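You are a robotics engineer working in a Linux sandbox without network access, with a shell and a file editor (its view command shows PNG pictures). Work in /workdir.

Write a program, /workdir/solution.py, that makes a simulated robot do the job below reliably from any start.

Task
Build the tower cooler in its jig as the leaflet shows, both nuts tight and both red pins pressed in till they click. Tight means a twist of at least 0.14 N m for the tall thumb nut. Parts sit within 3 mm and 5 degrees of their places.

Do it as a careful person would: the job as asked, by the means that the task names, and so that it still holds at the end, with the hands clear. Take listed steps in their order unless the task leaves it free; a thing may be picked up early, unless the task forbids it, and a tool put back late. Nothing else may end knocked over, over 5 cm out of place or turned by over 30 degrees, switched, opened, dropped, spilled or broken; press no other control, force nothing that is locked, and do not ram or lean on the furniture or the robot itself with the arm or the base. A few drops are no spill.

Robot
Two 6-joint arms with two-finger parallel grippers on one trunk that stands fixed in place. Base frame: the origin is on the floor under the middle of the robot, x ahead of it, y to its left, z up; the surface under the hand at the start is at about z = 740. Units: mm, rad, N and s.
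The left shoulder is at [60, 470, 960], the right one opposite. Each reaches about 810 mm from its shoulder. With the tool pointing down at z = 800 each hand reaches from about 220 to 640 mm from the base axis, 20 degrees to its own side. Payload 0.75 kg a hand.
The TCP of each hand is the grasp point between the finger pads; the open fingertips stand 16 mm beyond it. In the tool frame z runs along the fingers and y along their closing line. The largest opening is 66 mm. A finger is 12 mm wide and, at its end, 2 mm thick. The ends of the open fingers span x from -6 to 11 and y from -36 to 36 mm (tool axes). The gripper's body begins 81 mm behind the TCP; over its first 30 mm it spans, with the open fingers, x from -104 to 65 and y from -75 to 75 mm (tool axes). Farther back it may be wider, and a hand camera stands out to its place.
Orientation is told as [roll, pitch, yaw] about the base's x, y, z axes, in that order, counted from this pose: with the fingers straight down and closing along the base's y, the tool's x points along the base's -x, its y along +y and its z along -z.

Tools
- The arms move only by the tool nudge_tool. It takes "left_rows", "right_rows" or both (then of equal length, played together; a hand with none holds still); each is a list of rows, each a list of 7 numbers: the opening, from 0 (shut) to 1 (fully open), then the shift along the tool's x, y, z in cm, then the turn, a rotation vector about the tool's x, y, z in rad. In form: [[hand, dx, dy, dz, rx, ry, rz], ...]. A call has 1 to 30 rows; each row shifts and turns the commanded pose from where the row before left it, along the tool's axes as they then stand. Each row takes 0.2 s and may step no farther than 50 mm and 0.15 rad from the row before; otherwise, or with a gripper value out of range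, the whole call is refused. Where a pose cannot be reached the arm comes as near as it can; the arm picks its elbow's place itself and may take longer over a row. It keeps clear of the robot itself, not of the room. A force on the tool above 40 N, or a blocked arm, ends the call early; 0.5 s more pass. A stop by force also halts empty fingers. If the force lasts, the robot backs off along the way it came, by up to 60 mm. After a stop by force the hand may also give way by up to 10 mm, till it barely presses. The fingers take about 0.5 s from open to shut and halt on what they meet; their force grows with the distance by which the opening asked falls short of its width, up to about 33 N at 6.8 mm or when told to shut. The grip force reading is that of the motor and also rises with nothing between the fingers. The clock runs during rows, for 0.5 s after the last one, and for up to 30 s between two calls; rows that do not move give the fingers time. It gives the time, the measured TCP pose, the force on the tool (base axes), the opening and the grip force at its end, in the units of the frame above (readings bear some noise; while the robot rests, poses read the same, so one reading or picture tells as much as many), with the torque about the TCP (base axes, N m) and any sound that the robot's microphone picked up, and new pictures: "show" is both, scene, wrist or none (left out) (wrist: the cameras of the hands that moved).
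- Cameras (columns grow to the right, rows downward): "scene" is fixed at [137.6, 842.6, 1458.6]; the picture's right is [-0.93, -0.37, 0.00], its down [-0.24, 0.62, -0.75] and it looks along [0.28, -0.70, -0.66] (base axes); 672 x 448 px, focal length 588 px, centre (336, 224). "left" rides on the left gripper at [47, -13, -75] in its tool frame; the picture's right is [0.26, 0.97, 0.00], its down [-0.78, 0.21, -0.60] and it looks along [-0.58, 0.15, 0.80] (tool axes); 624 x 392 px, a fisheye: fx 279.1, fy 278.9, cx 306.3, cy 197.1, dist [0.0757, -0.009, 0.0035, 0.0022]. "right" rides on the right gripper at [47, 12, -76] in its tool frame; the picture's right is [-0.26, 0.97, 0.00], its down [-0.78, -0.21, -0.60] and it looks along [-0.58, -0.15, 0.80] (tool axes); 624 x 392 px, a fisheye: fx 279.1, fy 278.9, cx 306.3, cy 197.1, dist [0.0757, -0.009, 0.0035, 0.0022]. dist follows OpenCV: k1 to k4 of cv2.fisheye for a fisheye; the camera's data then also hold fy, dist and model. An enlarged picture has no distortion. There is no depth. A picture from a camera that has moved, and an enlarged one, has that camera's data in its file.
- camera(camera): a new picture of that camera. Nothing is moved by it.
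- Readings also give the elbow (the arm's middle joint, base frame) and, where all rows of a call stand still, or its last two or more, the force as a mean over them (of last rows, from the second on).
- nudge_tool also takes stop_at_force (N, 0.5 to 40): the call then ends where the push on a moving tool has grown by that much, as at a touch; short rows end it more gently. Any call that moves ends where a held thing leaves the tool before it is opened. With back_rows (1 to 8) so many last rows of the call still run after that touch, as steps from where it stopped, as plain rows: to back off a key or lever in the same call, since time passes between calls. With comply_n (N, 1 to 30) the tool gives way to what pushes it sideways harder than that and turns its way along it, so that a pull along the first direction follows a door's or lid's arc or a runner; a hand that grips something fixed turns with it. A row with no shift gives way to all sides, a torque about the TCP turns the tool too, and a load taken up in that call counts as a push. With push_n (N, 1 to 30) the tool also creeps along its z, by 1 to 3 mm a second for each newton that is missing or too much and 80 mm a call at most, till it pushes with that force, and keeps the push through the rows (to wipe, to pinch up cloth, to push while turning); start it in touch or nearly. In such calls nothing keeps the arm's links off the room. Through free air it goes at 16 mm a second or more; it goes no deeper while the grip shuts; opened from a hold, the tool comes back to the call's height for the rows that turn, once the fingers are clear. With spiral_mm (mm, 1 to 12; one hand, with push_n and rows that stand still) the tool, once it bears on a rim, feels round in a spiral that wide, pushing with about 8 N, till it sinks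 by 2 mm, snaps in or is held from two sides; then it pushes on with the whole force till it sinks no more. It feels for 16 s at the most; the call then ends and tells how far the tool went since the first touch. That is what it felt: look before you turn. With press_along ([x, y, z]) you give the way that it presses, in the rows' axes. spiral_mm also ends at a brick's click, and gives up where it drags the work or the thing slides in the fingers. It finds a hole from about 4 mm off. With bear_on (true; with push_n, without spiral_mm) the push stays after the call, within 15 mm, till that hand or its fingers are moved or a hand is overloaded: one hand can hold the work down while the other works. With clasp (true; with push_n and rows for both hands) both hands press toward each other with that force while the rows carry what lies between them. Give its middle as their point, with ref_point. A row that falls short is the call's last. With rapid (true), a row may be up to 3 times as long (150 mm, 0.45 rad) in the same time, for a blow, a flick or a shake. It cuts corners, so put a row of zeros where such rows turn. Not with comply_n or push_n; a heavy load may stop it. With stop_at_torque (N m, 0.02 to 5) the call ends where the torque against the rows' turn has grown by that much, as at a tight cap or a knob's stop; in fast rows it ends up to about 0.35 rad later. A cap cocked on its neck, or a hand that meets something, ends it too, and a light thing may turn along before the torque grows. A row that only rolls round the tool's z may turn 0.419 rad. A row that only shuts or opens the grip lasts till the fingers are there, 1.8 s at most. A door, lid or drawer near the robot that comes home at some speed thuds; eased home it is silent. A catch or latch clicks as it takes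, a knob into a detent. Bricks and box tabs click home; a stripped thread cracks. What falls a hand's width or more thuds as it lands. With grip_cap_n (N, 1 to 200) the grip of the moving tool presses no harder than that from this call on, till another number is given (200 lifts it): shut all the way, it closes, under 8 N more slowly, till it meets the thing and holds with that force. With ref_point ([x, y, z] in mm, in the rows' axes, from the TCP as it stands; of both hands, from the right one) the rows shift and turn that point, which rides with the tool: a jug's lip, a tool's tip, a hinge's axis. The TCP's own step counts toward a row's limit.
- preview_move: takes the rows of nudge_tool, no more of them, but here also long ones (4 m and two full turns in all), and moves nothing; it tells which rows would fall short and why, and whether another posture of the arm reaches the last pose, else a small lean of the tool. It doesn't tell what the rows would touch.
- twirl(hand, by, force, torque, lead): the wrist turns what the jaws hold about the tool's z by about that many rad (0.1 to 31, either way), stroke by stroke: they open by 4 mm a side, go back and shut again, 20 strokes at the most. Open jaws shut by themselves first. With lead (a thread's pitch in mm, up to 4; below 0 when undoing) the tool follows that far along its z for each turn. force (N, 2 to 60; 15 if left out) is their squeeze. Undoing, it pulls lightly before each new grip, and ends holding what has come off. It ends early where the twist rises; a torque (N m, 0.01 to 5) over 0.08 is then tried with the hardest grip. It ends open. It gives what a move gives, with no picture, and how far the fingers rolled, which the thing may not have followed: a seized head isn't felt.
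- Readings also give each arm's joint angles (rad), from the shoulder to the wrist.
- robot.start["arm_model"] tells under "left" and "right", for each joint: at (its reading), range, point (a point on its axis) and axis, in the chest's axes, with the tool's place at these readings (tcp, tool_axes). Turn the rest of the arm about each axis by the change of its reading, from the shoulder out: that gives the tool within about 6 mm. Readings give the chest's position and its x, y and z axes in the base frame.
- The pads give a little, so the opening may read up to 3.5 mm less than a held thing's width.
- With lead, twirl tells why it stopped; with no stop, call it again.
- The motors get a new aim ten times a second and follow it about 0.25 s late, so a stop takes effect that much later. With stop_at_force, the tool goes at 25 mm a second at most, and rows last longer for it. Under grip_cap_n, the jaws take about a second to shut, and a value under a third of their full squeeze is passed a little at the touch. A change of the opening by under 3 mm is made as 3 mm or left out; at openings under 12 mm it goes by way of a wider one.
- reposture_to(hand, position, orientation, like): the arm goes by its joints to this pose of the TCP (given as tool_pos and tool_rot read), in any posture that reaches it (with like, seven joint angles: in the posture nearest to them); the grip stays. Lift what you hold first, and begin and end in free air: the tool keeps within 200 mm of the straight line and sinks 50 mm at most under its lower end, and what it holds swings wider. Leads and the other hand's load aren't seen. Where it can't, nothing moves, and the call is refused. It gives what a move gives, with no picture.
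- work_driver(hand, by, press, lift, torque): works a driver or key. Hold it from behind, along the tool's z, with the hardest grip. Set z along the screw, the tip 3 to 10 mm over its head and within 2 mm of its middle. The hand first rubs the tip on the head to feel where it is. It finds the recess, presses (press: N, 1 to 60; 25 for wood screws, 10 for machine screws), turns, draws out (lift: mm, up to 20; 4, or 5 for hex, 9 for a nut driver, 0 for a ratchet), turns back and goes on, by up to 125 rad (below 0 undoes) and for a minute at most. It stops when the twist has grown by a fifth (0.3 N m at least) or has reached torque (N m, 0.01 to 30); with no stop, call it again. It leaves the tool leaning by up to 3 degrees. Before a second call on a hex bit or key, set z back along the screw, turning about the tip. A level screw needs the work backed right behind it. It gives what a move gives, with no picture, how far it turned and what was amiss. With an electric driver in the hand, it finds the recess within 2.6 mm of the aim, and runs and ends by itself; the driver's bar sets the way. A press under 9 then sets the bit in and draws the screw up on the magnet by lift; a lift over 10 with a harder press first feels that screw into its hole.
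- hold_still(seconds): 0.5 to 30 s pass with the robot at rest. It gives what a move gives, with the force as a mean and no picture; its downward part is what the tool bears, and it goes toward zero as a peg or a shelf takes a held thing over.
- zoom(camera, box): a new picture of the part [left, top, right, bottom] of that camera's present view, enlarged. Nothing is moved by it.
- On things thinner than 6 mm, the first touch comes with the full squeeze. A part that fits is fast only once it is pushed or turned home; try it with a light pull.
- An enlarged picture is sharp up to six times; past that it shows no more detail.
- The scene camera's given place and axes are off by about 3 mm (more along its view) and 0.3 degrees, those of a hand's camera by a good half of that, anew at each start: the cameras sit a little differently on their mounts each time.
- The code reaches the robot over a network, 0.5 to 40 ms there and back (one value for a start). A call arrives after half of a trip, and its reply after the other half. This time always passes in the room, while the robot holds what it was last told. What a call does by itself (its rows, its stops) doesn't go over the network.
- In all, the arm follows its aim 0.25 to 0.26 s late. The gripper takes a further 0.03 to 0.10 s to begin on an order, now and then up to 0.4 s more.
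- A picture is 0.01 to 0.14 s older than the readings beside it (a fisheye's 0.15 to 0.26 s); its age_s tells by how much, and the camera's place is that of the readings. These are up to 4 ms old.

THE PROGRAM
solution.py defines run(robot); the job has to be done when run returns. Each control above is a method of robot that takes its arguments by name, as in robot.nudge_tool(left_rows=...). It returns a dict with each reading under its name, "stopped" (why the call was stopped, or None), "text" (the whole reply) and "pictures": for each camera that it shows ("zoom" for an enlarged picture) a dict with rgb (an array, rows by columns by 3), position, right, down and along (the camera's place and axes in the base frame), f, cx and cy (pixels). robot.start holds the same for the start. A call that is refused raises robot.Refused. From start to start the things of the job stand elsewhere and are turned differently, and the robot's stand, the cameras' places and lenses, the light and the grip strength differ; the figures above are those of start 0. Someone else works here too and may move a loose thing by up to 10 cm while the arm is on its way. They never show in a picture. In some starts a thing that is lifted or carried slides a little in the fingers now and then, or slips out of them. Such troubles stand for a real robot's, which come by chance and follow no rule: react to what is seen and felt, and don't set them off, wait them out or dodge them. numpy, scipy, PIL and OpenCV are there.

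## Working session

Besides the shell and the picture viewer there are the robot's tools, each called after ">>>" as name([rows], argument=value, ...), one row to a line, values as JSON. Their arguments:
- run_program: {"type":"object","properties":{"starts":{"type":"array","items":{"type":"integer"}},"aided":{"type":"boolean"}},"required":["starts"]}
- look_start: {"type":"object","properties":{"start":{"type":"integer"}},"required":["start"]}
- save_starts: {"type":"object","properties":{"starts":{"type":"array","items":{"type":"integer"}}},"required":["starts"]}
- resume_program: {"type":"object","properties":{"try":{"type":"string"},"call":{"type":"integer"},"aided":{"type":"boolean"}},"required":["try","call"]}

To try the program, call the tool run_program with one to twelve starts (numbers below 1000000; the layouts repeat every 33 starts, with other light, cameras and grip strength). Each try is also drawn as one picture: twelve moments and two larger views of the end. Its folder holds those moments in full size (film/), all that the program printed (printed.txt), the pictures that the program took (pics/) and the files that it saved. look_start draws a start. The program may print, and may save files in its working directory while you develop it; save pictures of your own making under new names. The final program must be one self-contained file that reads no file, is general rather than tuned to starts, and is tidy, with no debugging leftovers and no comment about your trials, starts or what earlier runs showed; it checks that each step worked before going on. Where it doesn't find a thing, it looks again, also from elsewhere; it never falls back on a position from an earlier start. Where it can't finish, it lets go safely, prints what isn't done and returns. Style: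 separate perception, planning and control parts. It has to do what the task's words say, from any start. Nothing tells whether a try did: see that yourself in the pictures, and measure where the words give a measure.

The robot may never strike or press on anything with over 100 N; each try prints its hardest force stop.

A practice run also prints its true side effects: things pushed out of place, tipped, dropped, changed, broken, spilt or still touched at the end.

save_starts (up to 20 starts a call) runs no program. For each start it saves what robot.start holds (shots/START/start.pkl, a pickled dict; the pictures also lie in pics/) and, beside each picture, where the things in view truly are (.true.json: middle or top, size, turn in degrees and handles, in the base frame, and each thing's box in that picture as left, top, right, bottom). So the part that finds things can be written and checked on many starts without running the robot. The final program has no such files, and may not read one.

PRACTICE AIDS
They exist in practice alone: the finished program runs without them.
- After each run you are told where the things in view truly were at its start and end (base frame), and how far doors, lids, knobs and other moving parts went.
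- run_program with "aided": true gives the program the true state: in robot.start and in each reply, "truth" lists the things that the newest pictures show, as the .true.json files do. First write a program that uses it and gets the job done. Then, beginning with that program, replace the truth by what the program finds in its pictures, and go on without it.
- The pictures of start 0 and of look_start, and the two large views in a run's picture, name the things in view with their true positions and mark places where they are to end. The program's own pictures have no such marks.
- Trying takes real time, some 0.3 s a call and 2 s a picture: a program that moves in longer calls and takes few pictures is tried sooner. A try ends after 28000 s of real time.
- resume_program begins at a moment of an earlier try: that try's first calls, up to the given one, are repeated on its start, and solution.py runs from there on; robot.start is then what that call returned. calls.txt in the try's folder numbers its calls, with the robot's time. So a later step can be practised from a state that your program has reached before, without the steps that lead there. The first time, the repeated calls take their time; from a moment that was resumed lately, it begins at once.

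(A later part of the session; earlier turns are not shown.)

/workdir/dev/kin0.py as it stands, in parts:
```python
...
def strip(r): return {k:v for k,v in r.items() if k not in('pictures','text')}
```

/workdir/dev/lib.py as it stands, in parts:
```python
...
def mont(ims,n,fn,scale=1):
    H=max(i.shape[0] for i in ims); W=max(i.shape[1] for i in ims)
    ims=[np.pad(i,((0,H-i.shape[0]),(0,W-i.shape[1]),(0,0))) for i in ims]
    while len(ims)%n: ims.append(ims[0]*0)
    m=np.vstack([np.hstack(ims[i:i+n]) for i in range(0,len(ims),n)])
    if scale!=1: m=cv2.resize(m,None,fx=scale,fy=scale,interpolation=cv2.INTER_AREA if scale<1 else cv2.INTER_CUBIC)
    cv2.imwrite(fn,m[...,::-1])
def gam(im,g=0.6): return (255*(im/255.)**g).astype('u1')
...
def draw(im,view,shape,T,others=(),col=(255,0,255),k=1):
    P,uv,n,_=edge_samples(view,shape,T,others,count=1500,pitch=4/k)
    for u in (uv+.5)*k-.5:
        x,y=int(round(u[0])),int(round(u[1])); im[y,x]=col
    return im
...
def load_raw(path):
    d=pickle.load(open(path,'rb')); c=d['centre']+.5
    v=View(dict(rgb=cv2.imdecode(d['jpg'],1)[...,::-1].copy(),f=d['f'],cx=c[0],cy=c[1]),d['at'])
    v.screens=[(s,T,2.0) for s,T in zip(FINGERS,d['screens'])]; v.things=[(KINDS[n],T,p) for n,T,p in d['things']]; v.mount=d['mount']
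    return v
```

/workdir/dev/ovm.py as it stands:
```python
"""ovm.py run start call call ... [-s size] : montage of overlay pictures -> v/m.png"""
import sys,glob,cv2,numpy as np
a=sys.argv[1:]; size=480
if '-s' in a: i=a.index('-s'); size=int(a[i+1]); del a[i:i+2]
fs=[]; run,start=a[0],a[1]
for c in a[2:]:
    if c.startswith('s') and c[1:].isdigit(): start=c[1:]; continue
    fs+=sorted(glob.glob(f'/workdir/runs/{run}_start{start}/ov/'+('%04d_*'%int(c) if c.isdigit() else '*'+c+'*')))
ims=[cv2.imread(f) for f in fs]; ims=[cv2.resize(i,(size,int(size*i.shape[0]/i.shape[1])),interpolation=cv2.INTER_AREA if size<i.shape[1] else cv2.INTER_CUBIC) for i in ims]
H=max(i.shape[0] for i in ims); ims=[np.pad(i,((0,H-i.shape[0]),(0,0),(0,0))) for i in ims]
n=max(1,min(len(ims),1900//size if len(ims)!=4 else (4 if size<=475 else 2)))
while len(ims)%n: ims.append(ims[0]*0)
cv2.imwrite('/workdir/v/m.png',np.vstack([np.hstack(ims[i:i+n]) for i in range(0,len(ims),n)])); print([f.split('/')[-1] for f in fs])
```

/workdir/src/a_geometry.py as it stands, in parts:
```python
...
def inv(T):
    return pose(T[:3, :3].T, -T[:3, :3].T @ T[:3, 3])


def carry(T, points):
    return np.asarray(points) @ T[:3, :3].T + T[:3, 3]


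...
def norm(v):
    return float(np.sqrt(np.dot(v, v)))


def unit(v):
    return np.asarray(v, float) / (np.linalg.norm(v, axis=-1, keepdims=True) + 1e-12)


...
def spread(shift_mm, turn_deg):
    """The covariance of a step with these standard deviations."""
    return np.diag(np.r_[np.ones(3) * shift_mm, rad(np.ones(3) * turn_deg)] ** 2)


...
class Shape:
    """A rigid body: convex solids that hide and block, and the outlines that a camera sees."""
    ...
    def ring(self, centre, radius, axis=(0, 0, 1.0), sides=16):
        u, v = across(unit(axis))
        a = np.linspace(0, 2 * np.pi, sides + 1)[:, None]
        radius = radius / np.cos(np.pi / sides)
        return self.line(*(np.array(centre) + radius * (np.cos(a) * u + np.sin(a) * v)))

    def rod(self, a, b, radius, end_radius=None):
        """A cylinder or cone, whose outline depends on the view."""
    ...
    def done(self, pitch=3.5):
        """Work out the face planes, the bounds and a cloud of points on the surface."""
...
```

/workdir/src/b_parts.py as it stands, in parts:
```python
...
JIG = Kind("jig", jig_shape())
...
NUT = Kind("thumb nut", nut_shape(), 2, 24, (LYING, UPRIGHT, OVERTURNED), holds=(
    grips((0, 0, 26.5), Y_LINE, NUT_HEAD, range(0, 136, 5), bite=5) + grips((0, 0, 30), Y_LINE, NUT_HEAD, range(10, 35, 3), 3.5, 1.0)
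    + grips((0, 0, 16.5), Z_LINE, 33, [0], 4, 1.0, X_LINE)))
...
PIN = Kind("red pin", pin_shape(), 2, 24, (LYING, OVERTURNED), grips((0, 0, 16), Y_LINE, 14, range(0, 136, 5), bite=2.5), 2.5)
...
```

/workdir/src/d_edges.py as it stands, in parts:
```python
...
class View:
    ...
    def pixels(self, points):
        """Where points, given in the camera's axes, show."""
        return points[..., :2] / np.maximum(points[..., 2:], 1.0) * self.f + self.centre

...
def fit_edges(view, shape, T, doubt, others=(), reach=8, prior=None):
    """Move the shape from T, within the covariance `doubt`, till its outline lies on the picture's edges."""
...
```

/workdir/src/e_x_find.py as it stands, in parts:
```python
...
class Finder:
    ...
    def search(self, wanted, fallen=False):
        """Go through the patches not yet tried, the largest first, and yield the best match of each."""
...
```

```bash
cd /workdir; dev/lg 022 0 | awk '/CHECKPOINT 5/,/screw/' | grep -v -e eased -e "jig fit" | cut -c1-110 | head -90
```

```text
[183 205] CHECKPOINT 5 call 183 cpu 21 wall 242
[183 205] MOVE thumb nut [408.73 -55.66 750.78] left direct 4.4 lean 45.0 45.0
[187 219] pick fit thumb nut 0.43 386 [ 0. 0.8 3.8 3.5 -0. -0. ]
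[193 224] gripped 20.9 33.0 [-0.3 0.6 0.9 -0.1 -0.1 0.1]
[197 233] load fit 0.67 196 [ 0.1 -0.1 1.3 -0.2 -0.9 0.2]
[197 233] guide 0.65 197 [-0.2 -0.02 -0.27]
[201 236] load fit 0.66 194 [ 0.1 0. 0. 0. -0.2 -0.2]
[201 236] guide 0.58 175 [-0.01 -0.08 -0.37]
[203 238] at [-0.13 -1.58 10.09] [-0.22 -0.14 -0.12] [-0.8 1.1 1.9] 20.7
[204 238] at [ 0.34 -3.14 9.9 ] [-0.49 -0.12 -0.18] [ 0.4 -0.2 0.1] 20.7
[205 239] at [-0.41 -2.85 9.37] [-0.36 0.1 -0.29] [ 1.2 -2.6 0.9] 20.7
[206 240] at [-0.76 -1.61 7.04] [-0.28 0.1 -0.31] [-1. 0.6 0.8] 20.7
[207 241] at [-0.88 -1.26 7.03] [-0.2 0.1 -0.23] [-2. 0.7 2.2] 20.7
[208 241] at [-0.84 -1.22 6.92] [-0.39 0.11 0.02] [-1.5 -2. 5.2] 20.7
[209 244] rubbed 2
[209 244] at [-1.87 0.39 3.25] [0.01 0.5 0.26] [ 1.3 -3.1 1. ] 20.9
[210 245] at [-1.51 0.12 3.07] [0.08 0.15 0.12] [-6.5 3.4 5.5] 20.9
[211 248] rubbed 3
[211 248] at [-1.62 0.15 2.96] [0.12 0.15 0.16] [-2.4 -0.7 8.5] 20.9
[216 252] load fit 0.66 190 [ 0.4 -0.1 -0.9 -0.6 -1.5 0.2]
[216 252] guide 0.71 157 [ 0.32 0.25 -0.45]
[218 254] at [ 0.06 -0.3 9.29] [ 0.19 0. -0.01] [-2.6 6.6 0.8] 20.7
[219 254] at [ 0.48 -1.3 7.08] [ 0.07 0.01 -0.25] [-2. 4.6 3.1] 20.7
[220 255] at [ 0.82 -1.3 6.7 ] [ 0.1 -0.27 -0.26] [-4.7 7. 7. ] 20.7
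[221 258] rubbed 2
[221 258] at [-1.25 -0.65 3.4 ] [-0.14 0.27 0.01] [-0.5 3. 2.9] 20.7
[222 259] at [-0.62 -1.24 3.32] [-0.18 0.04 -0.26] [-5.9 4.1 5.4] 20.7
[223 262] rubbed 3
[223 262] at [-1.19 -1.56 3.25] [-0.24 0.56 0.28] [-2.2 5.2 7.1] 20.7
[228 265] load fit 0.67 194 [ 0. 0.1 0.7 -0.3 -0.8 0.2]
[228 265] guide 0.68 186 [ 0.63 0.73 -0.5 ]
[230 267] at [-0.4 -0.73 10.14] [0.04 0.16 0.01] [-3.3 7.3 1.3] 20.9
[231 268] at [ 0.72 -2.16 8.66] [-0.49 -0.03 -0.19] [-0.8 0.6 3.2] 20.9
[232 269] at [ 1.95 -3.19 8.39] [-0.79 -0.13 -0.25] [-2.7 2.8 5.3] 20.7
[233 272] rubbed 2
[233 272] at [-0.94 -2.46 5.66] [-0.56 0.66 0.08] [-0.9 1.2 1.1] 20.7
[234 272] at [ 0.28 -2.91 5.61] [-0.48 -0.2 -0.59] [-5.1 4.1 4.5] 20.7
[235 276] rubbed 3
[235 276] at [-2.13 -1.99 2.89] [-0.17 0.59 0.11] [-3.1 1.9 5.3] 20.7
[236 276] at [-1.24 -3.39 2.64] [-0.49 -0.02 -0.23] [-7.3 6. 6.9] 20.7
[237 278] TROUBLE Mishap('the thumb nut would not go into its seat')
[240 280] load fit 0.66 314 [ 0.2 -0. 0.5 0. -1.9 -0. ]
[247 290] MOVE thumb nut [286.85 18.69 750.8 ] left direct 5.1 lean 40.0 50.0
[249 291] pick fit thumb nut 0.48 385 [ 0. -0.7 0.7 -0.9 0.1 -0. ]
[255 296] gripped 20.6 32.9 [ 0.3 -0.5 1.2 0.2 -0.1 0.3]
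[258 302] load fit 0.79 190 [-1.2 0. 0.8 -0.3 0.6 0.4]
[258 302] guide 0.61 193 [ 0.32 0.15 -0.66]
[262 305] load fit 0.78 191 [ 0.1 0. -0.2 -0. -0.3 -0.1]
[262 305] guide 0.7 193 [-0.21 0.51 -0.28]
[264 307] at [-0.45 -0.15 8.96] [-0.13 0.09 0.09] [ 0.2 -1. 0.9] 20.6
[265 307] at [ 0.25 -1.11 8.12] [ 0.09 -0.3 -0.19] [-4.8 4.9 3.7] 20.6
[266 308] at [ 0.81 -3.01 7.49] [-0.02 -0.84 -0.23] [-7.8 5.4 8.1] 20.6
[267 311] rubbed 2
[267 311] at [-0.55 -1.16 4.05] [ 0.07 0.38 -0.55] [-4.9 4.7 1.5] 20.6
[268 312] at [-0.06 -2.46 4.04] [ 0.47 -0.44 -0.63] [-12.3 12.9 9.6] 20.6
[269 315] rubbed 3
[269 315] at [-0.74 -1.51 3.22] [ 0.13 -0.09 -0.44] [-7.1 5.1 5.7] 20.6
[274 319] load fit 0.72 192 [-0.4 -0. 0.9 -0.4 1.8 0.5]
[274 319] guide 0.68 192 [-0.14 -0.46 -0.5 ]
[276 320] at [ 0.91 -0.29 10.95] [0.09 0.19 0.13] [-2. 3.1 1.4] 20.6
[277 321] at [ 1.36 -0.34 9.71] [0.24 0.2 0.13] [-3. 1.7 1.1] 20.6
[278 322] at [ 2.34 -2.35 11. ] [ 0.36 -0.56 0.22] [-0.1 -0.8 0.6] 20.6
[279 323] at [ 0.79 -2.6 10.08] [ 0.35 -0.56 -0.36] [ 0.1 -0.7 1.6] 20.6
[280 323] at [-0.14 -1.85 9.06] [-0.27 -0.43 -0.22] [ 0.4 -0.7 5.5] 20.6
[281 324] at [ 1.27 -2.32 9.23] [-0.09 -0.54 0.1 ] [-1.6 2.4 5. ] 20.6
[282 327] rubbed 2
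[282 327] at [1.8 0.77 8.82] [ 0.3 0.16 -0.19] [ 2.6 -1.4 4. ] 20.6
[283 328] at [ 3.44 -0.88 9.1 ] [ 0.34 -0.53 0.21] [-2.3 3.2 7.3] 20.6
[284 331] rubbed 3
[284 331] at [-1.09 3.38 4.02] [-0.17 0.78 -0.05] [-0.8 0.4 -0.6] 20.6
[285 332] at [-0.39 0.12 4.06] [ 0.27 -0.2 -0.28] [-10.5 14.1 11.8] 20.6
[290 335] load fit 0.73 193 [ 0.2 -0. -0.2 -0. -0.4 -0.1]
[290 335] guide 0.63 183 [-0.12 -0.96 -0.92]
[292 337] at [-0.17 0.92 9.86] [-0.06 0.17 0.11] [0.1 0.6 1.7] 20.6
[293 338] at [-0.02 0.6 9.94] [-0.15 -0.04 0.08] [-2.2 2.9 1.6] 20.6
[294 339] at [ 0.2 -0.79 9.73] [-0.04 -0.52 0.06] [-1.3 4.5 6.4] 20.6
[295 342] rubbed 2
[295 342] at [-0.54 -0.95 9.62] [ 0.18 -0.04 -0.34] [ 0.2 -0.9 5.2] 20.6
[296 343] at [ 1.34 -2.59 9.24] [ 0.18 -0.77 0.35] [-4.7 5.5 10.6] 20.6
[297 346] rubbed 3
[297 346] at [-0.95 0.06 7.69] [ 0.09 0.38 -0.52] [0.5 1.4 2.8] 20.6
[298 346] at [ 0.62 -2.15 6.38] [ 0.1 -0.51 0.04] [-4.8 3.1 7.8] 20.6
[299 348] TROUBLE Mishap('the thumb nut would not go into its seat')
[302 349] load fit 0.75 318 [ 0.7 0.1 1. 0.1 -7.5 -1. ]
[308 359] MOVE thumb nut [345.41 85.24 750.8 ] right direct 5.4 lean 35.0 55.0
[312 374] pick fit thumb nut 0.55 385 [-0. 1.2 -0.4 0.4 -0.1 -0. ]
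[318 379] gripped 20.4 33.3 [ 0.8 -0.9 -0. 0. 0.1 0. ]
[321 386] load fit 0.8 179 [ 0.3 -0.1 0.5 -0.1 0.4 -0.1]
[321 386] guide 0.68 171 [ 0.16 -0.24 -0.6 ]
[325 389] load fit 0.74 185 [-0. -0. 0.1 -0. -0.3 -0.1]
```

```bash
cd /workdir; python3 dev/ovm.py 022 0 201 216 262 290 -s 475; dev/lg 022 0 | awk '/^.325 /,/screw/' | grep -v -e eased -e "jig fit" | cut -c1-110 | head -30
```

```text
['0201_over7.jpg', '0216_over8.jpg', '0262_over2.jpg', '0290_over4.jpg']
[325 389] load fit 0.74 185 [-0. -0. 0.1 -0. -0.3 -0.1]
[325 389] guide 0.65 164 [-0.01 0.07 -0.48]
[327 391] at [ 0.64 -0.58 9.91] [ 0.19 0.12 -0.13] [-1.8 -4.8 0.6] 20.4
[328 391] at [0.19 0.18 7.25] [ 0.14 -0.01 -0.04] [-2.1 -5. 2.3] 20.4
[329 392] at [-0.2 1.5 6.33] [ 0.1 -0.3 0.23] [-4.6 -8.2 6.5] 20.4
[330 395] rubbed 2
[330 395] at [-1.37 0.9 2.85] [ 0.08 0.1 -0.35] [-1.7 -3.3 2.5] 20.4
[331 396] at [-1.08 1.22 2.7 ] [-0.01 -0.09 -0.26] [ -9.8 -12.8 9.6] 20.4
[332 399] rubbed 3
[332 399] at [-1.35 1.11 2.6 ] [ 0.21 0.22 -0.46] [-3.1 -5.6 6.2] 20.4
[337 402] load fit 0.78 185 [-0.1 0. -0.2 0.3 0.6 -0.7]
[337 402] guide 0.68 156 [-0.22 -0.48 -0.23]
[339 404] at [-0.2 0.75 10.01] [ 0.01 0.07 -0.23] [-1.9 -4.8 1.3] 20.6
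[340 405] at [0.15 0.75 7.17] [ 0.11 -0.04 -0.41] [-2.1 -3.5 2.4] 20.6
[341 406] at [0.51 1.49 6.79] [ 0.08 -0.22 0.07] [-3.8 -4.9 5.6] 20.6
[342 409] rubbed 2
[342 409] at [-1.52 -0.1 1.99] [ 0.22 0.25 -0.09] [-0.1 -1.4 2.5] 20.4
[343 410] at [-0.87 1.19 2.12] [0.23 0.09 0.2 ] [-4.6 -6.2 5.3] 20.4
[346 413] seated fit 0.64 202 [-0.5 0.5 7.3 0.7 1.6 -0.2]
[346 413] stroke 25.5 580 2 24.0
[347 418] screw left 160.0 0.09232136213398051
```

View /workdir/v/m.png

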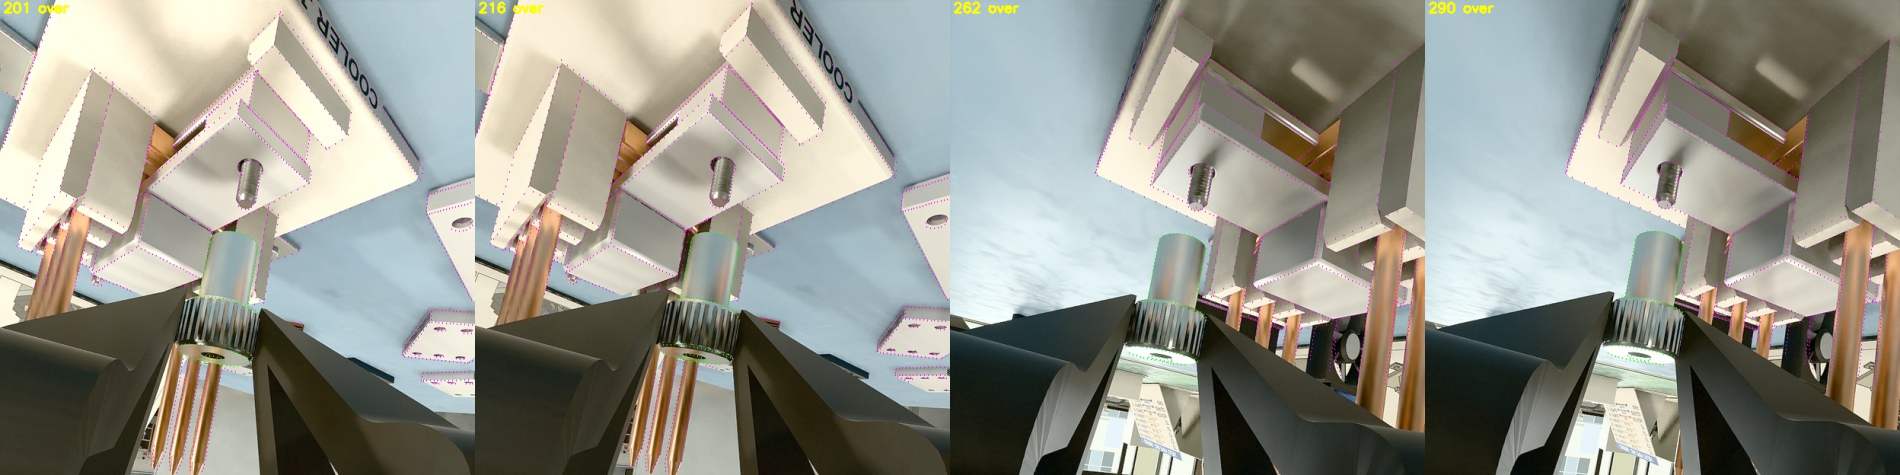

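```bash
cd /workdir; cat > dev/ins.py <<'E'
import re,glob,sys,numpy as np
want=sys.argv[2]
for d in sorted(glob.glob('/workdir/runs/%s_start*'%sys.argv[1])):
    kind=None; cur=[]; lean=''
    def flush(tag):
        global cur
        if cur and want in kind: print(d.split('_')[-1][5:],call,lean,' '.join(cur[-11:]),tag)
        cur=[]
    for l in open(d+'/log.txt'):
        m=re.search(r'(MOVE|RESCUE) ([a-z ]+) \[',l)
        if m: flush(''); kind=m[2]; lean=l.split()[-1]
        m=re.search(r'\[(\d+) \d+\] +at \[(.*?)\] \[(.*?)\] \[(.*?)\]',l)
        if m:
            p=np.array(m[2].split(),float); f=np.array(m[4].split(),float); call=m[1]
            cur.append('%.1f'%p[2]+('!' if f[2]>4.5 else ''))
        if 'rubbed' in l: cur.append('r')
        if 'load fit' in l: flush('FAIL')
        if 'TROUBLE' in l: flush('FAIL '+l.split('TROUBLE')[1][9:50].strip())
        m=re.search(r'seated fit ([\d.]+) \d+ \[(.*)\]',l)
        if m: flush('-> %s'%np.array(m[2].split(),float)[:3])
E
python3 dev/ins.py 022 nut; python3 dev/ins.py 021 nut;  python3 dev/ins.py 022 pin
```

```text
0 211 45.0 10.1 9.9 9.4 7.0 7.0 6.9! r 3.2 3.1! r 3.0! FAIL
0 223 45.0 9.3 7.1 6.7! r 3.4 3.3! r 3.2! FAIL
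0 236 45.0 10.1 8.7 8.4! r 5.7 5.6 r 2.9! 2.6! FAIL the thumb nut would not go into its seat'
0 269 50.0 9.0 8.1 7.5! r 4.0 4.0! r 3.2! FAIL
0 285 50.0 9.7 11.0 10.1 9.1! 9.2! r 8.8 9.1! r 4.0 4.1! FAIL
0 298 50.0 9.9 9.9 9.7! r 9.6! 9.2! r 7.7 6.4! FAIL the thumb nut would not go into its seat'
0 332 55.0 9.9 7.2 6.3! r 2.9 2.7! r 2.6! FAIL
0 343 55.0 10.0 7.2 6.8! r 2.0 2.1! -> [-0.5  0.5  7.3]
0 507 45.0 12.2 8.5 4.7 2.5 2.5! r 2.0 1.7! -> [-0.4  0.1  7.2]
1 227 60.0 9.8 9.5 9.2 7.9 6.4 2.9 2.3 r 2.1! -> [-0.6  0.   6.8]
10 379 45.0 8.2 7.9 7.0 3.0 3.0! r 2.7! 2.7! r 2.6 FAIL
10 391 45.0 10.4 7.7 6.3! r 3.2 3.1! r 3.0! FAIL
10 403 45.0 11.0 8.1 7.9! r 4.7 4.5! r 4.4 FAIL the thumb nut would not go into its seat'
10 440 50.0 12.0 11.2 10.0 8.3 7.9 5.6 2.1! -> [-0.1 -0.4  6.7]
10 708 50.0 8.1 8.5 8.5 8.3 7.8 7.8 r 2.9 2.8 r 2.4! -> [-0.8 -0.   7.3]
17 269 45.0 7.3 5.6 7.4 7.0! r 2.6 3.0! r 2.5! -> [0.2 0.2 6.9]
4 221 65.0 9.3 8.4 8.5 5.4 2.0 0.7! -> [-1.1 -0.2  7. ]
4 329 55.0 10.3 10.1 9.8 6.9 6.8! r 1.5 1.5! -> [-1.1  0.   8.2]
7 210 45.0 8.2 8.2 8.2 8.3 8.0! r 3.0 2.9! 2.9! r 2.9 FAIL
7 224 45.0 13.7 12.8 12.4 10.3 10.0 5.3 r 1.4 1.3 -> [-1.   0.3  7.2]
7 324 45.0 9.1 8.7 6.9 3.5 r 3.4! 3.4! r 3.3! FAIL
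7 336 45.0 9.1 7.9 7.0! r 2.9! 2.8! r 2.6! FAIL
7 349 45.0 9.6 9.3 8.1 7.7! r 2.5! 2.2! r 2.0! -> [ 0.2 -0.3  6.9]
8 221 45.0 12.0 10.2 10.1 8.8 8.4! 8.4! r 3.0! 3.2! r 3.1! FAIL
8 236 45.0 9.0 9.1 8.8 7.9 7.7 7.6 r 7.5! 7.5! r 7.3! FAIL
8 251 45.0 9.5 10.0 9.5! r 9.2! 9.4! r 1.0 1.9 1.6 1.0 -> [ 1.  -2.8  4.4]
8 330 45.0 12.1 8.5 8.3 8.3! r 8.1! 8.3! r 8.1! FAIL
8 345 45.0 12.1 10.7 9.4 9.3 8.9! 8.9! r 8.7! 8.8! r 8.8! FAIL
8 360 45.0 9.4 9.1 9.3 9.3 9.3 9.2! r 9.1! 9.1! r 9.2! FAIL the thumb nut would not go into its seat'
8 390 15.0 9.9 5.8 1.4 1.1! -> [-0.1 -0.   6.8]
9 216 65.0 11.0 10.7 10.4 7.8 3.3 1.4! -> [-1.  -0.2  7.2]
9 321 45.0 9.4 7.5 7.8 7.5! r 7.2! 7.1! r 2.1! -> [-0.  -0.3  7.9]
4 230 60.0 9.8 5.2 4.0! r 0.7! FAIL
7 215 50.0 10.9 9.2 6.0 1.9 FAIL
7 375 45.0 7.9 7.4 7.2 6.9 6.3 6.1! r 2.1! FAIL
9 235 45.0 13.3 9.4 9.5 8.4 6.5 6.2 2.3! r 2.3 2.2! FAIL
4 921 45.0 8.0 7.8 6.5 5.1 4.4! r 2.3 2.3 2.4! r 1.5 -> [-1.1 -0.3  4.7]
7 816 45.0 12.5 11.6 7.8 6.9 6.0 4.0! r 0.8! -> [-1.7 -0.8  4.7]
```

```bash
cd /workdir; dev/lg 022 8 | awk '/CHECKPOINT 5/,/CHECKPOINT 6/' | grep -v -e eased -e "jig fit" -e wrung -e centre | cut -c1-100 | awk 'NR<=34 || /MOVE|fit|TROUBLE|guide|gripped/' | head -75;  python3 dev/ovm.py 022 8 210 226 241 254 320 335 382 -s 475
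```

```text
[196 222] CHECKPOINT 5 call 196 cpu 27 wall 291
[196 222] MOVE thumb nut [ 535.18 -493.08 750.81] right direct 5.2 lean 45.0 45.0
[198 227] pick fit thumb nut 0.58 392 [-0. -1.2 -1.6 0.4 -0.1 0. ]
[204 232] gripped 20.9 32.1 [ 0. -0.7 0.3 0.1 -0.1 -0. ]
[207 237] load fit 0.68 204 [-0.9 -0.4 0.7 0.4 -1.9 -0.2]
[207 237] guide 0.73 161 [ 0.04 -0.68 -0.11]
[211 240] load fit 0.69 202 [-0.1 -0. 0.1 -0.2 0.1 -0.2]
[211 240] guide 0.68 168 [ 0.12 -0.89 -0.21]
[213 242] at [-3.6 -0.05 12.03] [-1.04 0.35 0.15] [-0.7 -1.3 0.4] 20.9
[214 243] at [-1.47 -1.15 10.23] [-0.46 -0.12 0.11] [-5.6 -2.8 0.6] 20.9
[215 244] at [-1.07 -1.33 10.12] [-0.3 -0.11 0.16] [-2.2 -0.6 1.7] 20.9
[216 245] at [-0.52 -1.29 8.82] [-0.26 -0.22 0.09] [1.3 0.3 0.1] 20.9
[217 245] at [-0.59 -1.31 8.42] [-0.18 -0.27 -0.16] [-0.9 -1.4 5.5] 20.9
[218 246] at [-0.59 -1.31 8.42] [-0.18 -0.27 -0.16] [-1.1 -2.3 5.9] 20.9
[219 249] rubbed 2
[219 249] at [0.26 2.82 3.05] [ 0.25 0.32 -0.29] [7.5 1.2 7.3] 20.9
[220 250] at [-0.25 2.05 3.17] [ 0.23 -0.13 -0.32] [-12.1 -8.1 11.2] 20.9
[221 253] rubbed 3
[221 253] at [-0.23 2.26 3.13] [ 0.12 0.43 -0.35] [-2.8 -2.8 9.5] 20.9
[226 256] load fit 0.67 202 [-0.3 -0. 0. -0.7 -0.2 0.6]
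[226 256] guide 0.72 167 [ 0.21 -0.92 -0.32]
[228 258] at [1.23 0.71 8.96] [ 0.44 0.02 -0.12] [-6.2 -2.4 0.4] 20.9
[229 259] at [1.2 0.28 9.05] [ 0.44 0.13 -0.07] [-6.5 -2.1 0.9] 20.9
[230 260] at [-1.97 -0.79 8.76] [-0.72 0.13 0.11] [ 2.2 -0.4 0.2] 20.9
[231 260] at [-1.32 -1.63 7.87] [-0.55 -0.14 -0.01] [-6.5 -3.8 1.8] 20.9
[232 261] at [-0.23 -1.12 7.67] [-0.09 -0.23 -0.02] [-7.6 -1.7 1.8] 20.9
[233 262] at [-0.32 -1.21 7.57] [-0.09 -0.23 0.1 ] [-7.5 -1.9 4.4] 20.9
[234 265] rubbed 2
[234 265] at [-0.97 0.02 7.54] [ 0.07 0.29 -0.27] [ 3.9 -0.1 8.4] 20.9
[235 266] at [-2.38 -1.88 7.5 ] [-0.54 -0.54 -0.4 ] [-3.3 -3.1 9.1] 20.9
[236 269] rubbed 3
[236 269] at [-1.41 0.89 7.32] [ 0.06 0.4 -0.38] [-4.4 -0.5 7.7] 20.9
[241 272] load fit 0.72 200 [ 0.1 -0.1 0.6 0. -0.4 -0.4]
[241 272] guide 0.75 163 [ 0.16 -1.1 -0.59]
[254 287] seated fit 0.45 211 [ 1. -2.8 4.4 1.6 2.4 0. ]
[256 292] seated fit 0.64 142 [ 1.1 -2. 1.3 5.7 10.9 0.2]
[258 298] pick fit thumb nut 0.38 255 [ 0.7 -0.2 0.6 -0.3 -1. -0.1]
[272 313] TROUBLE Mishap('the fingers have missed a nut')
[275 315] seated fit 0.09 226 [-0. 0. 6. 0. 0. 0.]
[277 320] seated fit 0.28 123 [-0. 0. 9. 0. 0. 0.]
[280 329] seated fit 0.25 137 [-0. 0. 6. 0. 0. 0.]
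[282 333] seated fit 0.2 184 [-0. 0. 12. 0. 0. 0.]
[282 333] TROUBLE Misplaced('a thumb nut is not where it was')
[286 339] MOVE thumb nut [482.49 -36.21 750.76] right relay 6.9 lean 18.0 100.0
[288 347] pick fit thumb nut 0.5 410 [-0. 4.3 2.7 1.8 0.1 0. ]
[296 354] gripped 20.5 31.9 [-1.2 -0.9 0.2 0.2 -0.4 0.2]
[298 354] load fit 0.59 361 [-0.2 -0.1 0.5 -0.3 -0.5 -0.6]
[305 365] MOVE thumb nut [304.58 0.18 750.8 ] right direct 5.1 lean 45.0 45.0
[307 368] pick fit thumb nut 0.58 392 [-0.1 -0.2 -0. -0.7 0.1 -0. ]
[314 373] gripped 20.5 32.1 [ 0. 0.8 0.6 -0.2 0.1 0.2]
[318 382] load fit 0.7 195 [-0. -0.4 0.6 0.1 -1.3 -0.4]
[318 382] guide 0.73 161 [ 0.07 -1.29 -0.82]
[322 384] load fit 0.69 196 [-0. -0. 0.1 -0.1 0.1 -0. ]
[322 384] guide 0.69 163 [ 0.02 -1.03 -0.78]
[335 399] load fit 0.71 195 [-0. -0.1 0.1 -0.2 -0. -0.1]
[335 399] guide 0.71 166 [ 0.04 -1.11 -0.9 ]
[350 415] load fit 0.71 197 [-0.3 -0. 0.6 -0.1 0.5 -0.1]
[350 415] guide 0.71 168 [ 0.06 -1.23 -1.08]
[361 429] TROUBLE Mishap('the thumb nut would not go into its seat')
[364 431] load fit 0.67 311 [ 0.4 -0. -0.7 -0.2 -1. -0.2]
[370 437] MOVE thumb nut [ 564.67 -246. 756.15] right direct 3.7 lean 15.0 15.0
[372 440] pick fit thumb nut 0.45 393 [ 0.7 -2.2 -0. 0. -0. 1.8]
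[378 445] gripped 20.9 32.3 [-0.8 0.4 0.4 0. -0.2 -0.2]
[381 448] load fit 0.64 216 [ 0.1 -0.2 -0.3 0.2 -0.7 0.1]
[381 448] guide 0.45 67 [ 0.06 -1.23 -1.08]
[385 450] load fit 0.6 208 [ 0.6 0.1 -0.5 0.1 -0.7 -0.2]
[385 450] guide 0.56 54 [-0.73 -0.87 -1.45]
[393 458] seated fit 0.7 230 [-0.1 -0. 6.8 0.6 0.1 0.3]
[395 461] pick fit thumb nut 0.64 272 [-0.1 -0.2 -0.5 0.2 -0. -0.3]
[469 605] seated fit 0.68 192 [-0.1 -0.5 -1.2 0.2 -0.5 0.1]
['0226_over8.jpg', '0241_over9.jpg', '0254_seated0.jpg', '0335_over2.jpg']
```

View /workdir/v/m.png

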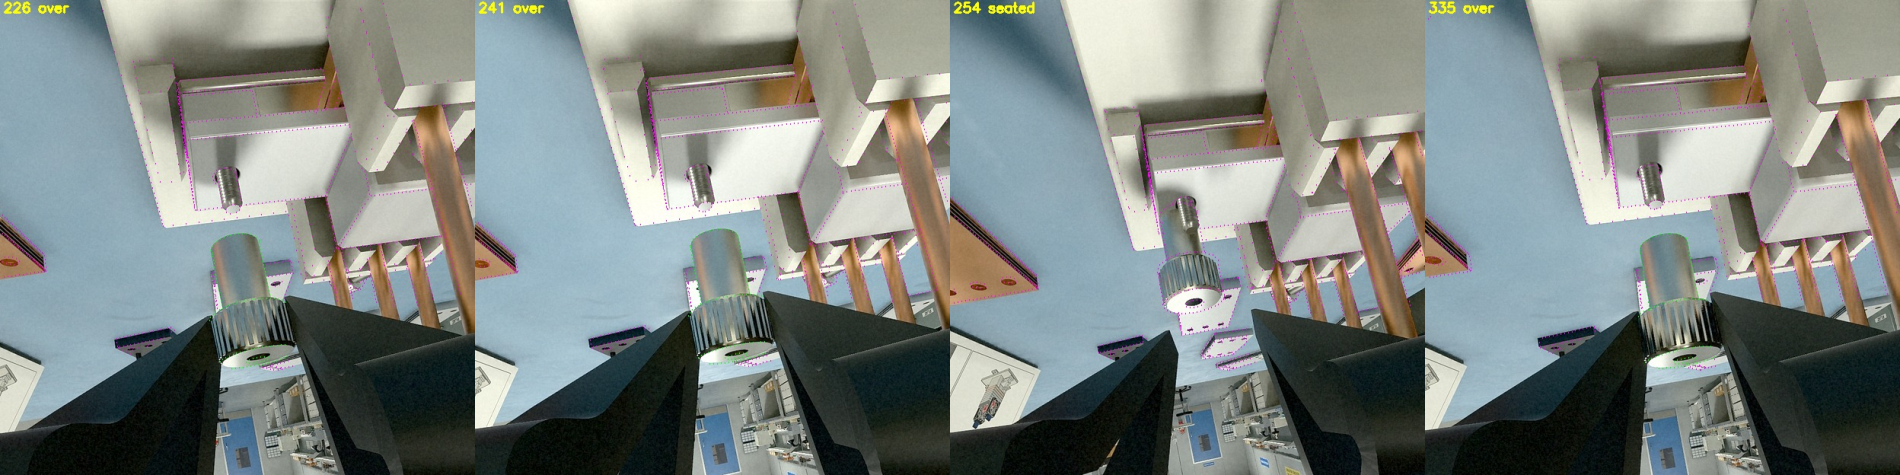

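```bash
cd /workdir; cat > dev/ins2.py <<'E'
from lib import *
import re
want=sys.argv[2]; lim=float(sys.argv[3])
for d in sorted(glob.glob('/workdir/runs/%s_start*'%sys.argv[1])):
    kind=None; cur=[]; rim=[]; view=None; guide=np.zeros(3); tot=np.zeros(6)
    def flush():
        global cur,rim
        if cur and want in kind:
            v=load_raw(view); k,T,_=[t for t in v.things if t[2]=='held'][0]; J=[t[1] for t in v.things if t[0] is JIG][0]
            ray=(inv(J)[:3,:3]@unit(carry(T,(0,0,0)))); h=unit(ray[:2]); B=np.array([h,[-h[1],h[0]]])
            print(d.split('_')[-1][5:].rjust(2),view.split('/')[-1][:4],'elev %3.0f'%np.degrees(np.arcsin(-ray[2])),'hole(along,side)',(B@np.mean(cur,0)[:2]).round(1),'z %.1f'%np.mean(cur,0)[2],'n',len(cur),'guide',(B@guide[:2]).round(1),'load moved along %.1f'%(unit(v.mount[:3,:3]@T[:3,3])@((v.mount@T)[:3,3]-0)*0+ (-tot[:3])@unit(T[:3,:3].T@T[:3,3])))
        cur=[]
    for l in open(d+'/log.txt'):
        m=re.search(r'(MOVE|RESCUE) ([a-z ]+) \[',l)
        if m: flush(); kind=m[2]; tot=np.zeros(6)
        m=re.search(r'\[(\d+) \d+\] +at \[(.*?)\] \[(.*?)\] \[(.*?)\]',l)
        if m:
            p=np.array(m[2].split(),float)
            if p[2]<lim: cur.append(p)
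        m=re.search(r'\[(\d+) \d+\] load fit [\d.]+ \d+ \[(.*)\]',l)
        if m:
            flush(); g=glob.glob(d+'/raw/%04d_over*'%int(m[1])); view=g[0] if g else None
        m=re.search(r'guide [\d.]+ \d+ \[(.*)\]',l)
        if m: guide=np.array(m[1].split(),float)
        if 'seated' in l or 'TROUBLE' in l: flush()
E
cd dev; python3 ins2.py 022 nut 4.8 | sed 's/load moved.*//'; python3 ins2.py 022 pin 3 | sed 's/load moved.*//'
```

```text
 0 0201 elev  29 hole(along,side) [-1.2  1.2] z 3.1 n 3 guide [-0.1 -0.1] 
 0 0216 elev  28 hole(along,side) [-1.5 -0.3] z 3.3 n 3 guide [ 0.4 -0. ] 
 0 0228 elev  27 hole(along,side) [-3.  -1.1] z 2.8 n 2 guide [0.9 0.2] 
 0 0262 elev  27 hole(along,side) [ 1.4 -1.1] z 3.8 n 3 guide [-0.6 -0. ] 
 0 0274 elev  26 hole(along,side) [-1.9 -0. ] z 4.0 n 2 guide [ 0.4 -0.3] 
 0 0325 elev  21 hole(along,side) [-1.1  1.2] z 2.7 n 3 guide [0.  0.1] 
 0 0337 elev  20 hole(along,side) [-1.1  0.7] z 2.1 n 2 guide [-0.3 -0.4] 
 0 0499 elev  28 hole(along,side) [0.9 0.1] z 2.7 n 5 guide [0.4 0.1] 
 1 0218 elev  18 hole(along,side) [-0.4  0.3] z 2.4 n 3 guide [-0.5 -0.4] 
10 0370 elev  29 hole(along,side) [-1.3  1.8] z 2.8 n 5 guide [-0.6 -0.3] 
10 0384 elev  29 hole(along,side) [-1.5  1.9] z 3.1 n 3 guide [-0.5 -0.8] 
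10 0396 elev  27 hole(along,side) [-1.3  2.5] z 4.5 n 3 guide [-0.3 -1. ] 
10 0432 elev  25 hole(along,side) [-0.5 -0.2] z 2.1 n 1 guide [-0.9 -0.6] 
10 0697 elev  25 hole(along,side) [-1.   0.7] z 2.7 n 3 guide [-0.6  0.1] 
17 0261 elev  29 hole(along,side) [ 1. -1.] z 2.7 n 3 guide [0.6 0.5] 
 4 0214 elev  12 hole(along,side) [0.  0.3] z 1.4 n 2 guide [-0.1  0.4] 
 4 0321 elev  22 hole(along,side) [-0.3 -0.4] z 1.5 n 2 guide [-0.6 -0. ] 
 7 0200 elev  30 hole(along,side) [-1.1  1.4] z 2.9 n 4 guide [ 0.1 -0.1] 
 7 0215 elev  31 hole(along,side) [-2.1  0.4] z 1.4 n 2 guide [ 0.1 -0.1] 
 7 0316 elev  30 hole(along,side) [-0.5 -1.6] z 3.4 n 4 guide [-0.1 -0.1] 
 7 0329 elev  30 hole(along,side) [-0.6 -1.3] z 2.8 n 3 guide [-0.1  0. ] 
 7 0341 elev  31 hole(along,side) [-1.1 -1.3] z 2.3 n 3 guide [-0.1  0.1] 
 8 0211 elev  28 hole(along,side) [-2.4  0.3] z 3.1 n 3 guide [ 0.9 -0. ] 
 8 0241 elev  28 hole(along,side) [ 0.7 -4.7] z 1.4 n 4 guide [ 1.1 -0. ] 
 8 0385 elev  54 hole(along,side) [-0.3 -0. ] z 1.2 n 2 guide [1.1 0. ] 
 9 0209 elev  11 hole(along,side) [ 1.3 -0.7] z 2.4 n 2 guide [-0.6  0.6] 
 9 0313 elev  29 hole(along,side) [-1.5 -0.9] z 2.1 n 1 guide [ 0.8 -0. ] 
 4 0909 elev  24 hole(along,side) [1.  0.1] z 2.1 n 4 guide [ 0.2 -0.1] 
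 7 0808 elev  26 hole(along,side) [ 0.8 -0.2] z 0.8 n 1 guide [-0.2 -0.9] 
```

```bash
cd /workdir; cat > dev/p3.py <<'E'
from lib import *
def nut(r1,r2,a,b,c,d=0):
    shape = Shape().rod((0, 0, d), (0, 0, a), r1).rod((0, 0, b), (0, 0, c), r2)
    for z, radius in ((d, r1), (d, 3.2), (b, r2), (c, r2), (33, 3.2)): shape.ring((0, 0, z), radius)
    return shape.done()
views=[]
for d in sorted(glob.glob('/workdir/runs/022_start*')):
    for f in sorted(glob.glob(d+'/raw/*seated*')):
        v=load_raw(f); J=[t[1] for t in v.things if t[0] is JIG][0]
        for k,T,p in v.things:
            if k is NUT and p=='jig':
                L=inv(J)@T
                if 32<L[2,3]<36 and abs(L[1,3])<1.5: views.append((f,v,J,T,[(kk.shape,U,-.3) for kk,U,pp in v.things if U is not T]))
print(len(views))
for name,sh in [('now',NUT.shape),('7/11',nut(7,11,19.3,20,32.3)),('7/11 33',nut(7,11,20,20,33)),('7/11 b',nut(7,11,20,20.5,32.6)),('6.9/10.9',nut(6.9,10.9,19.3,20,32.3))]:
    R=[]
    for f,v,J,T,oth in views:
        fit=fit_edges(v,sh,T,spread(4,2),oth,6)
        if fit.score<.5: continue
        L=inv(J)@fit.T; ray=inv(J)[:3,:3]@unit(fit.T[:3,3]); h=unit(ray[:2])
        off=L[:3,3]-(np.sign(L[0,3])*56,0,27)
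        R.append((fit.score,off[:2]@h,off[2]))
    R=np.array(R); print(name,len(R),R.mean(0),R.std(0))
E
cd dev; python3 p3.py
```

```text
18
now 13 [ 0.64 -1.14  7.45] [0.04 1.04 0.57]
7/11 13 [ 0.65 -0.12  6.77] [0.04 1.11 0.71]
7/11 33 13 [0.68 0.81 5.7 ] [0.04 0.92 1.05]
7/11 b 13 [0.68 0.22 6.44] [0.05 0.87 0.71]
6.9/10.9 13 [ 0.64 -0.67  7.13] [0.04 1.08 0.64]
```

```bash
cd /workdir; cat > dev/p4.py <<'E'
from lib import *
def pin(R,r,a,b,c,top):
    shape = Shape().rod((0, 0, 0), (0, 0, 2.7), 0.9, r).rod((0, 0, 2.7), (0, 0, a), r)
    shape.rod((0, 0, a), (0, 0, b), R).rod((0, 0, b), (0, 0, c), R, top)
    return shape.ring((0, 0, a), R).ring((0, 0, c), top).done()
views=[]; ims=[]
for d in sorted(glob.glob('/workdir/runs/022_start[47]')):
    for f in sorted(glob.glob(d+'/raw/*')):
        if not any(w in f for w in('seated','over','pick')): continue
        v=load_raw(f)
        for k,T,p in v.things:
            if k is PIN and (p in('jig','held') or T[2,3]<160 and 'pick' in f): views.append((f,v,p,T,[(kk.shape,U,-.3) for kk,U,pp in v.things if U is not T]))
shapes=[PIN.shape,pin(7,2.4,9.5,20.6,22.6,5.5),pin(7.1,2.4,9.5,20.8,22.8,5.6),pin(7.2,2.4,9.3,20.8,22.8,5.7)]
for f,v,p,T,oth in views[:14]:
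    out=[]
    for sh in shapes:
        fit=fit_edges(v,sh,T,spread(4,2),oth,6); out.append('%.2f %+.1f'%(fit.score,norm(fit.T[:3,3])-norm(T[:3,3])))
    print(f[-30:],p,round(T[2,3]),out)
    if len(ims)<8 and p:
        c=v.pixels(carry(T,PIN.shape.middle)).astype(int); im=draw(cv2.resize(gam(v.rgb,.8),None,fx=2,fy=2,interpolation=cv2.INTER_CUBIC),v,PIN.shape,T,oth,(0,255,0),2)
        ims.append(np.pad(im,((200,200),(200,200),(0,0)))[2*c[1]:2*c[1]+400,2*c[0]:2*c[0]+400])
mont(ims,4,'/workdir/v/m.png')
E
cd dev; python3 p4.py
```

```text
/022_start4/raw/0824_pick9.pkl None 150 ['0.00 +0.0', '0.00 +0.0', '0.00 +0.0', '0.00 +0.0']
/022_start4/raw/0877_pick7.pkl None 136 ['0.75 +0.6', '0.74 +1.4', '0.75 +3.5', '0.71 +5.7']
/022_start4/raw/0896_pick8.pkl None 150 ['0.78 +0.4', '0.76 +1.1', '0.76 +3.3', '0.74 +5.6']
/022_start4/raw/0905_over9.pkl held 106 ['0.77 +0.5', '0.78 -0.6', '0.77 +0.7', '0.77 +2.6']
/022_start4/raw/0909_over0.pkl held 105 ['0.79 -0.3', '0.83 +0.0', '0.82 +1.4', '0.79 +2.1']
22_start4/raw/0924_seated1.pkl jig 110 ['0.73 -1.2', '0.73 -0.6', '0.74 +1.2', '0.74 +3.0']
/022_start4/raw/0927_pick2.pkl jig 144 ['0.66 -4.3', '0.66 -3.3', '0.66 -1.2', '0.68 +0.7']
22_start4/raw/0943_seated3.pkl jig 163 ['0.73 -1.7', '0.69 -2.4', '0.72 +1.6', '0.70 +0.8']
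/022_start4/raw/0945_pick4.pkl jig 142 ['0.66 -2.7', '0.66 -1.8', '0.66 +0.3', '0.66 +2.4']
22_start4/raw/0963_seated5.pkl jig 161 ['0.70 -3.0', '0.69 -2.5', '0.69 -1.4', '0.70 +0.7']
/022_start4/raw/0965_pick6.pkl jig 144 ['0.66 -2.1', '0.66 -1.3', '0.66 +0.9', '0.67 +2.6']
22_start4/raw/0983_seated7.pkl jig 160 ['0.66 -4.5', '0.66 -3.5', '0.67 -1.2', '0.67 +1.0']
/022_start4/raw/0985_pick8.pkl jig 142 ['0.65 -1.6', '0.65 -0.7', '0.65 +1.4', '0.65 +3.4']
22_start4/raw/1003_seated9.pkl jig 158 ['0.69 -2.9', '0.68 -1.7', '0.69 +0.7', '0.69 +2.6']
```

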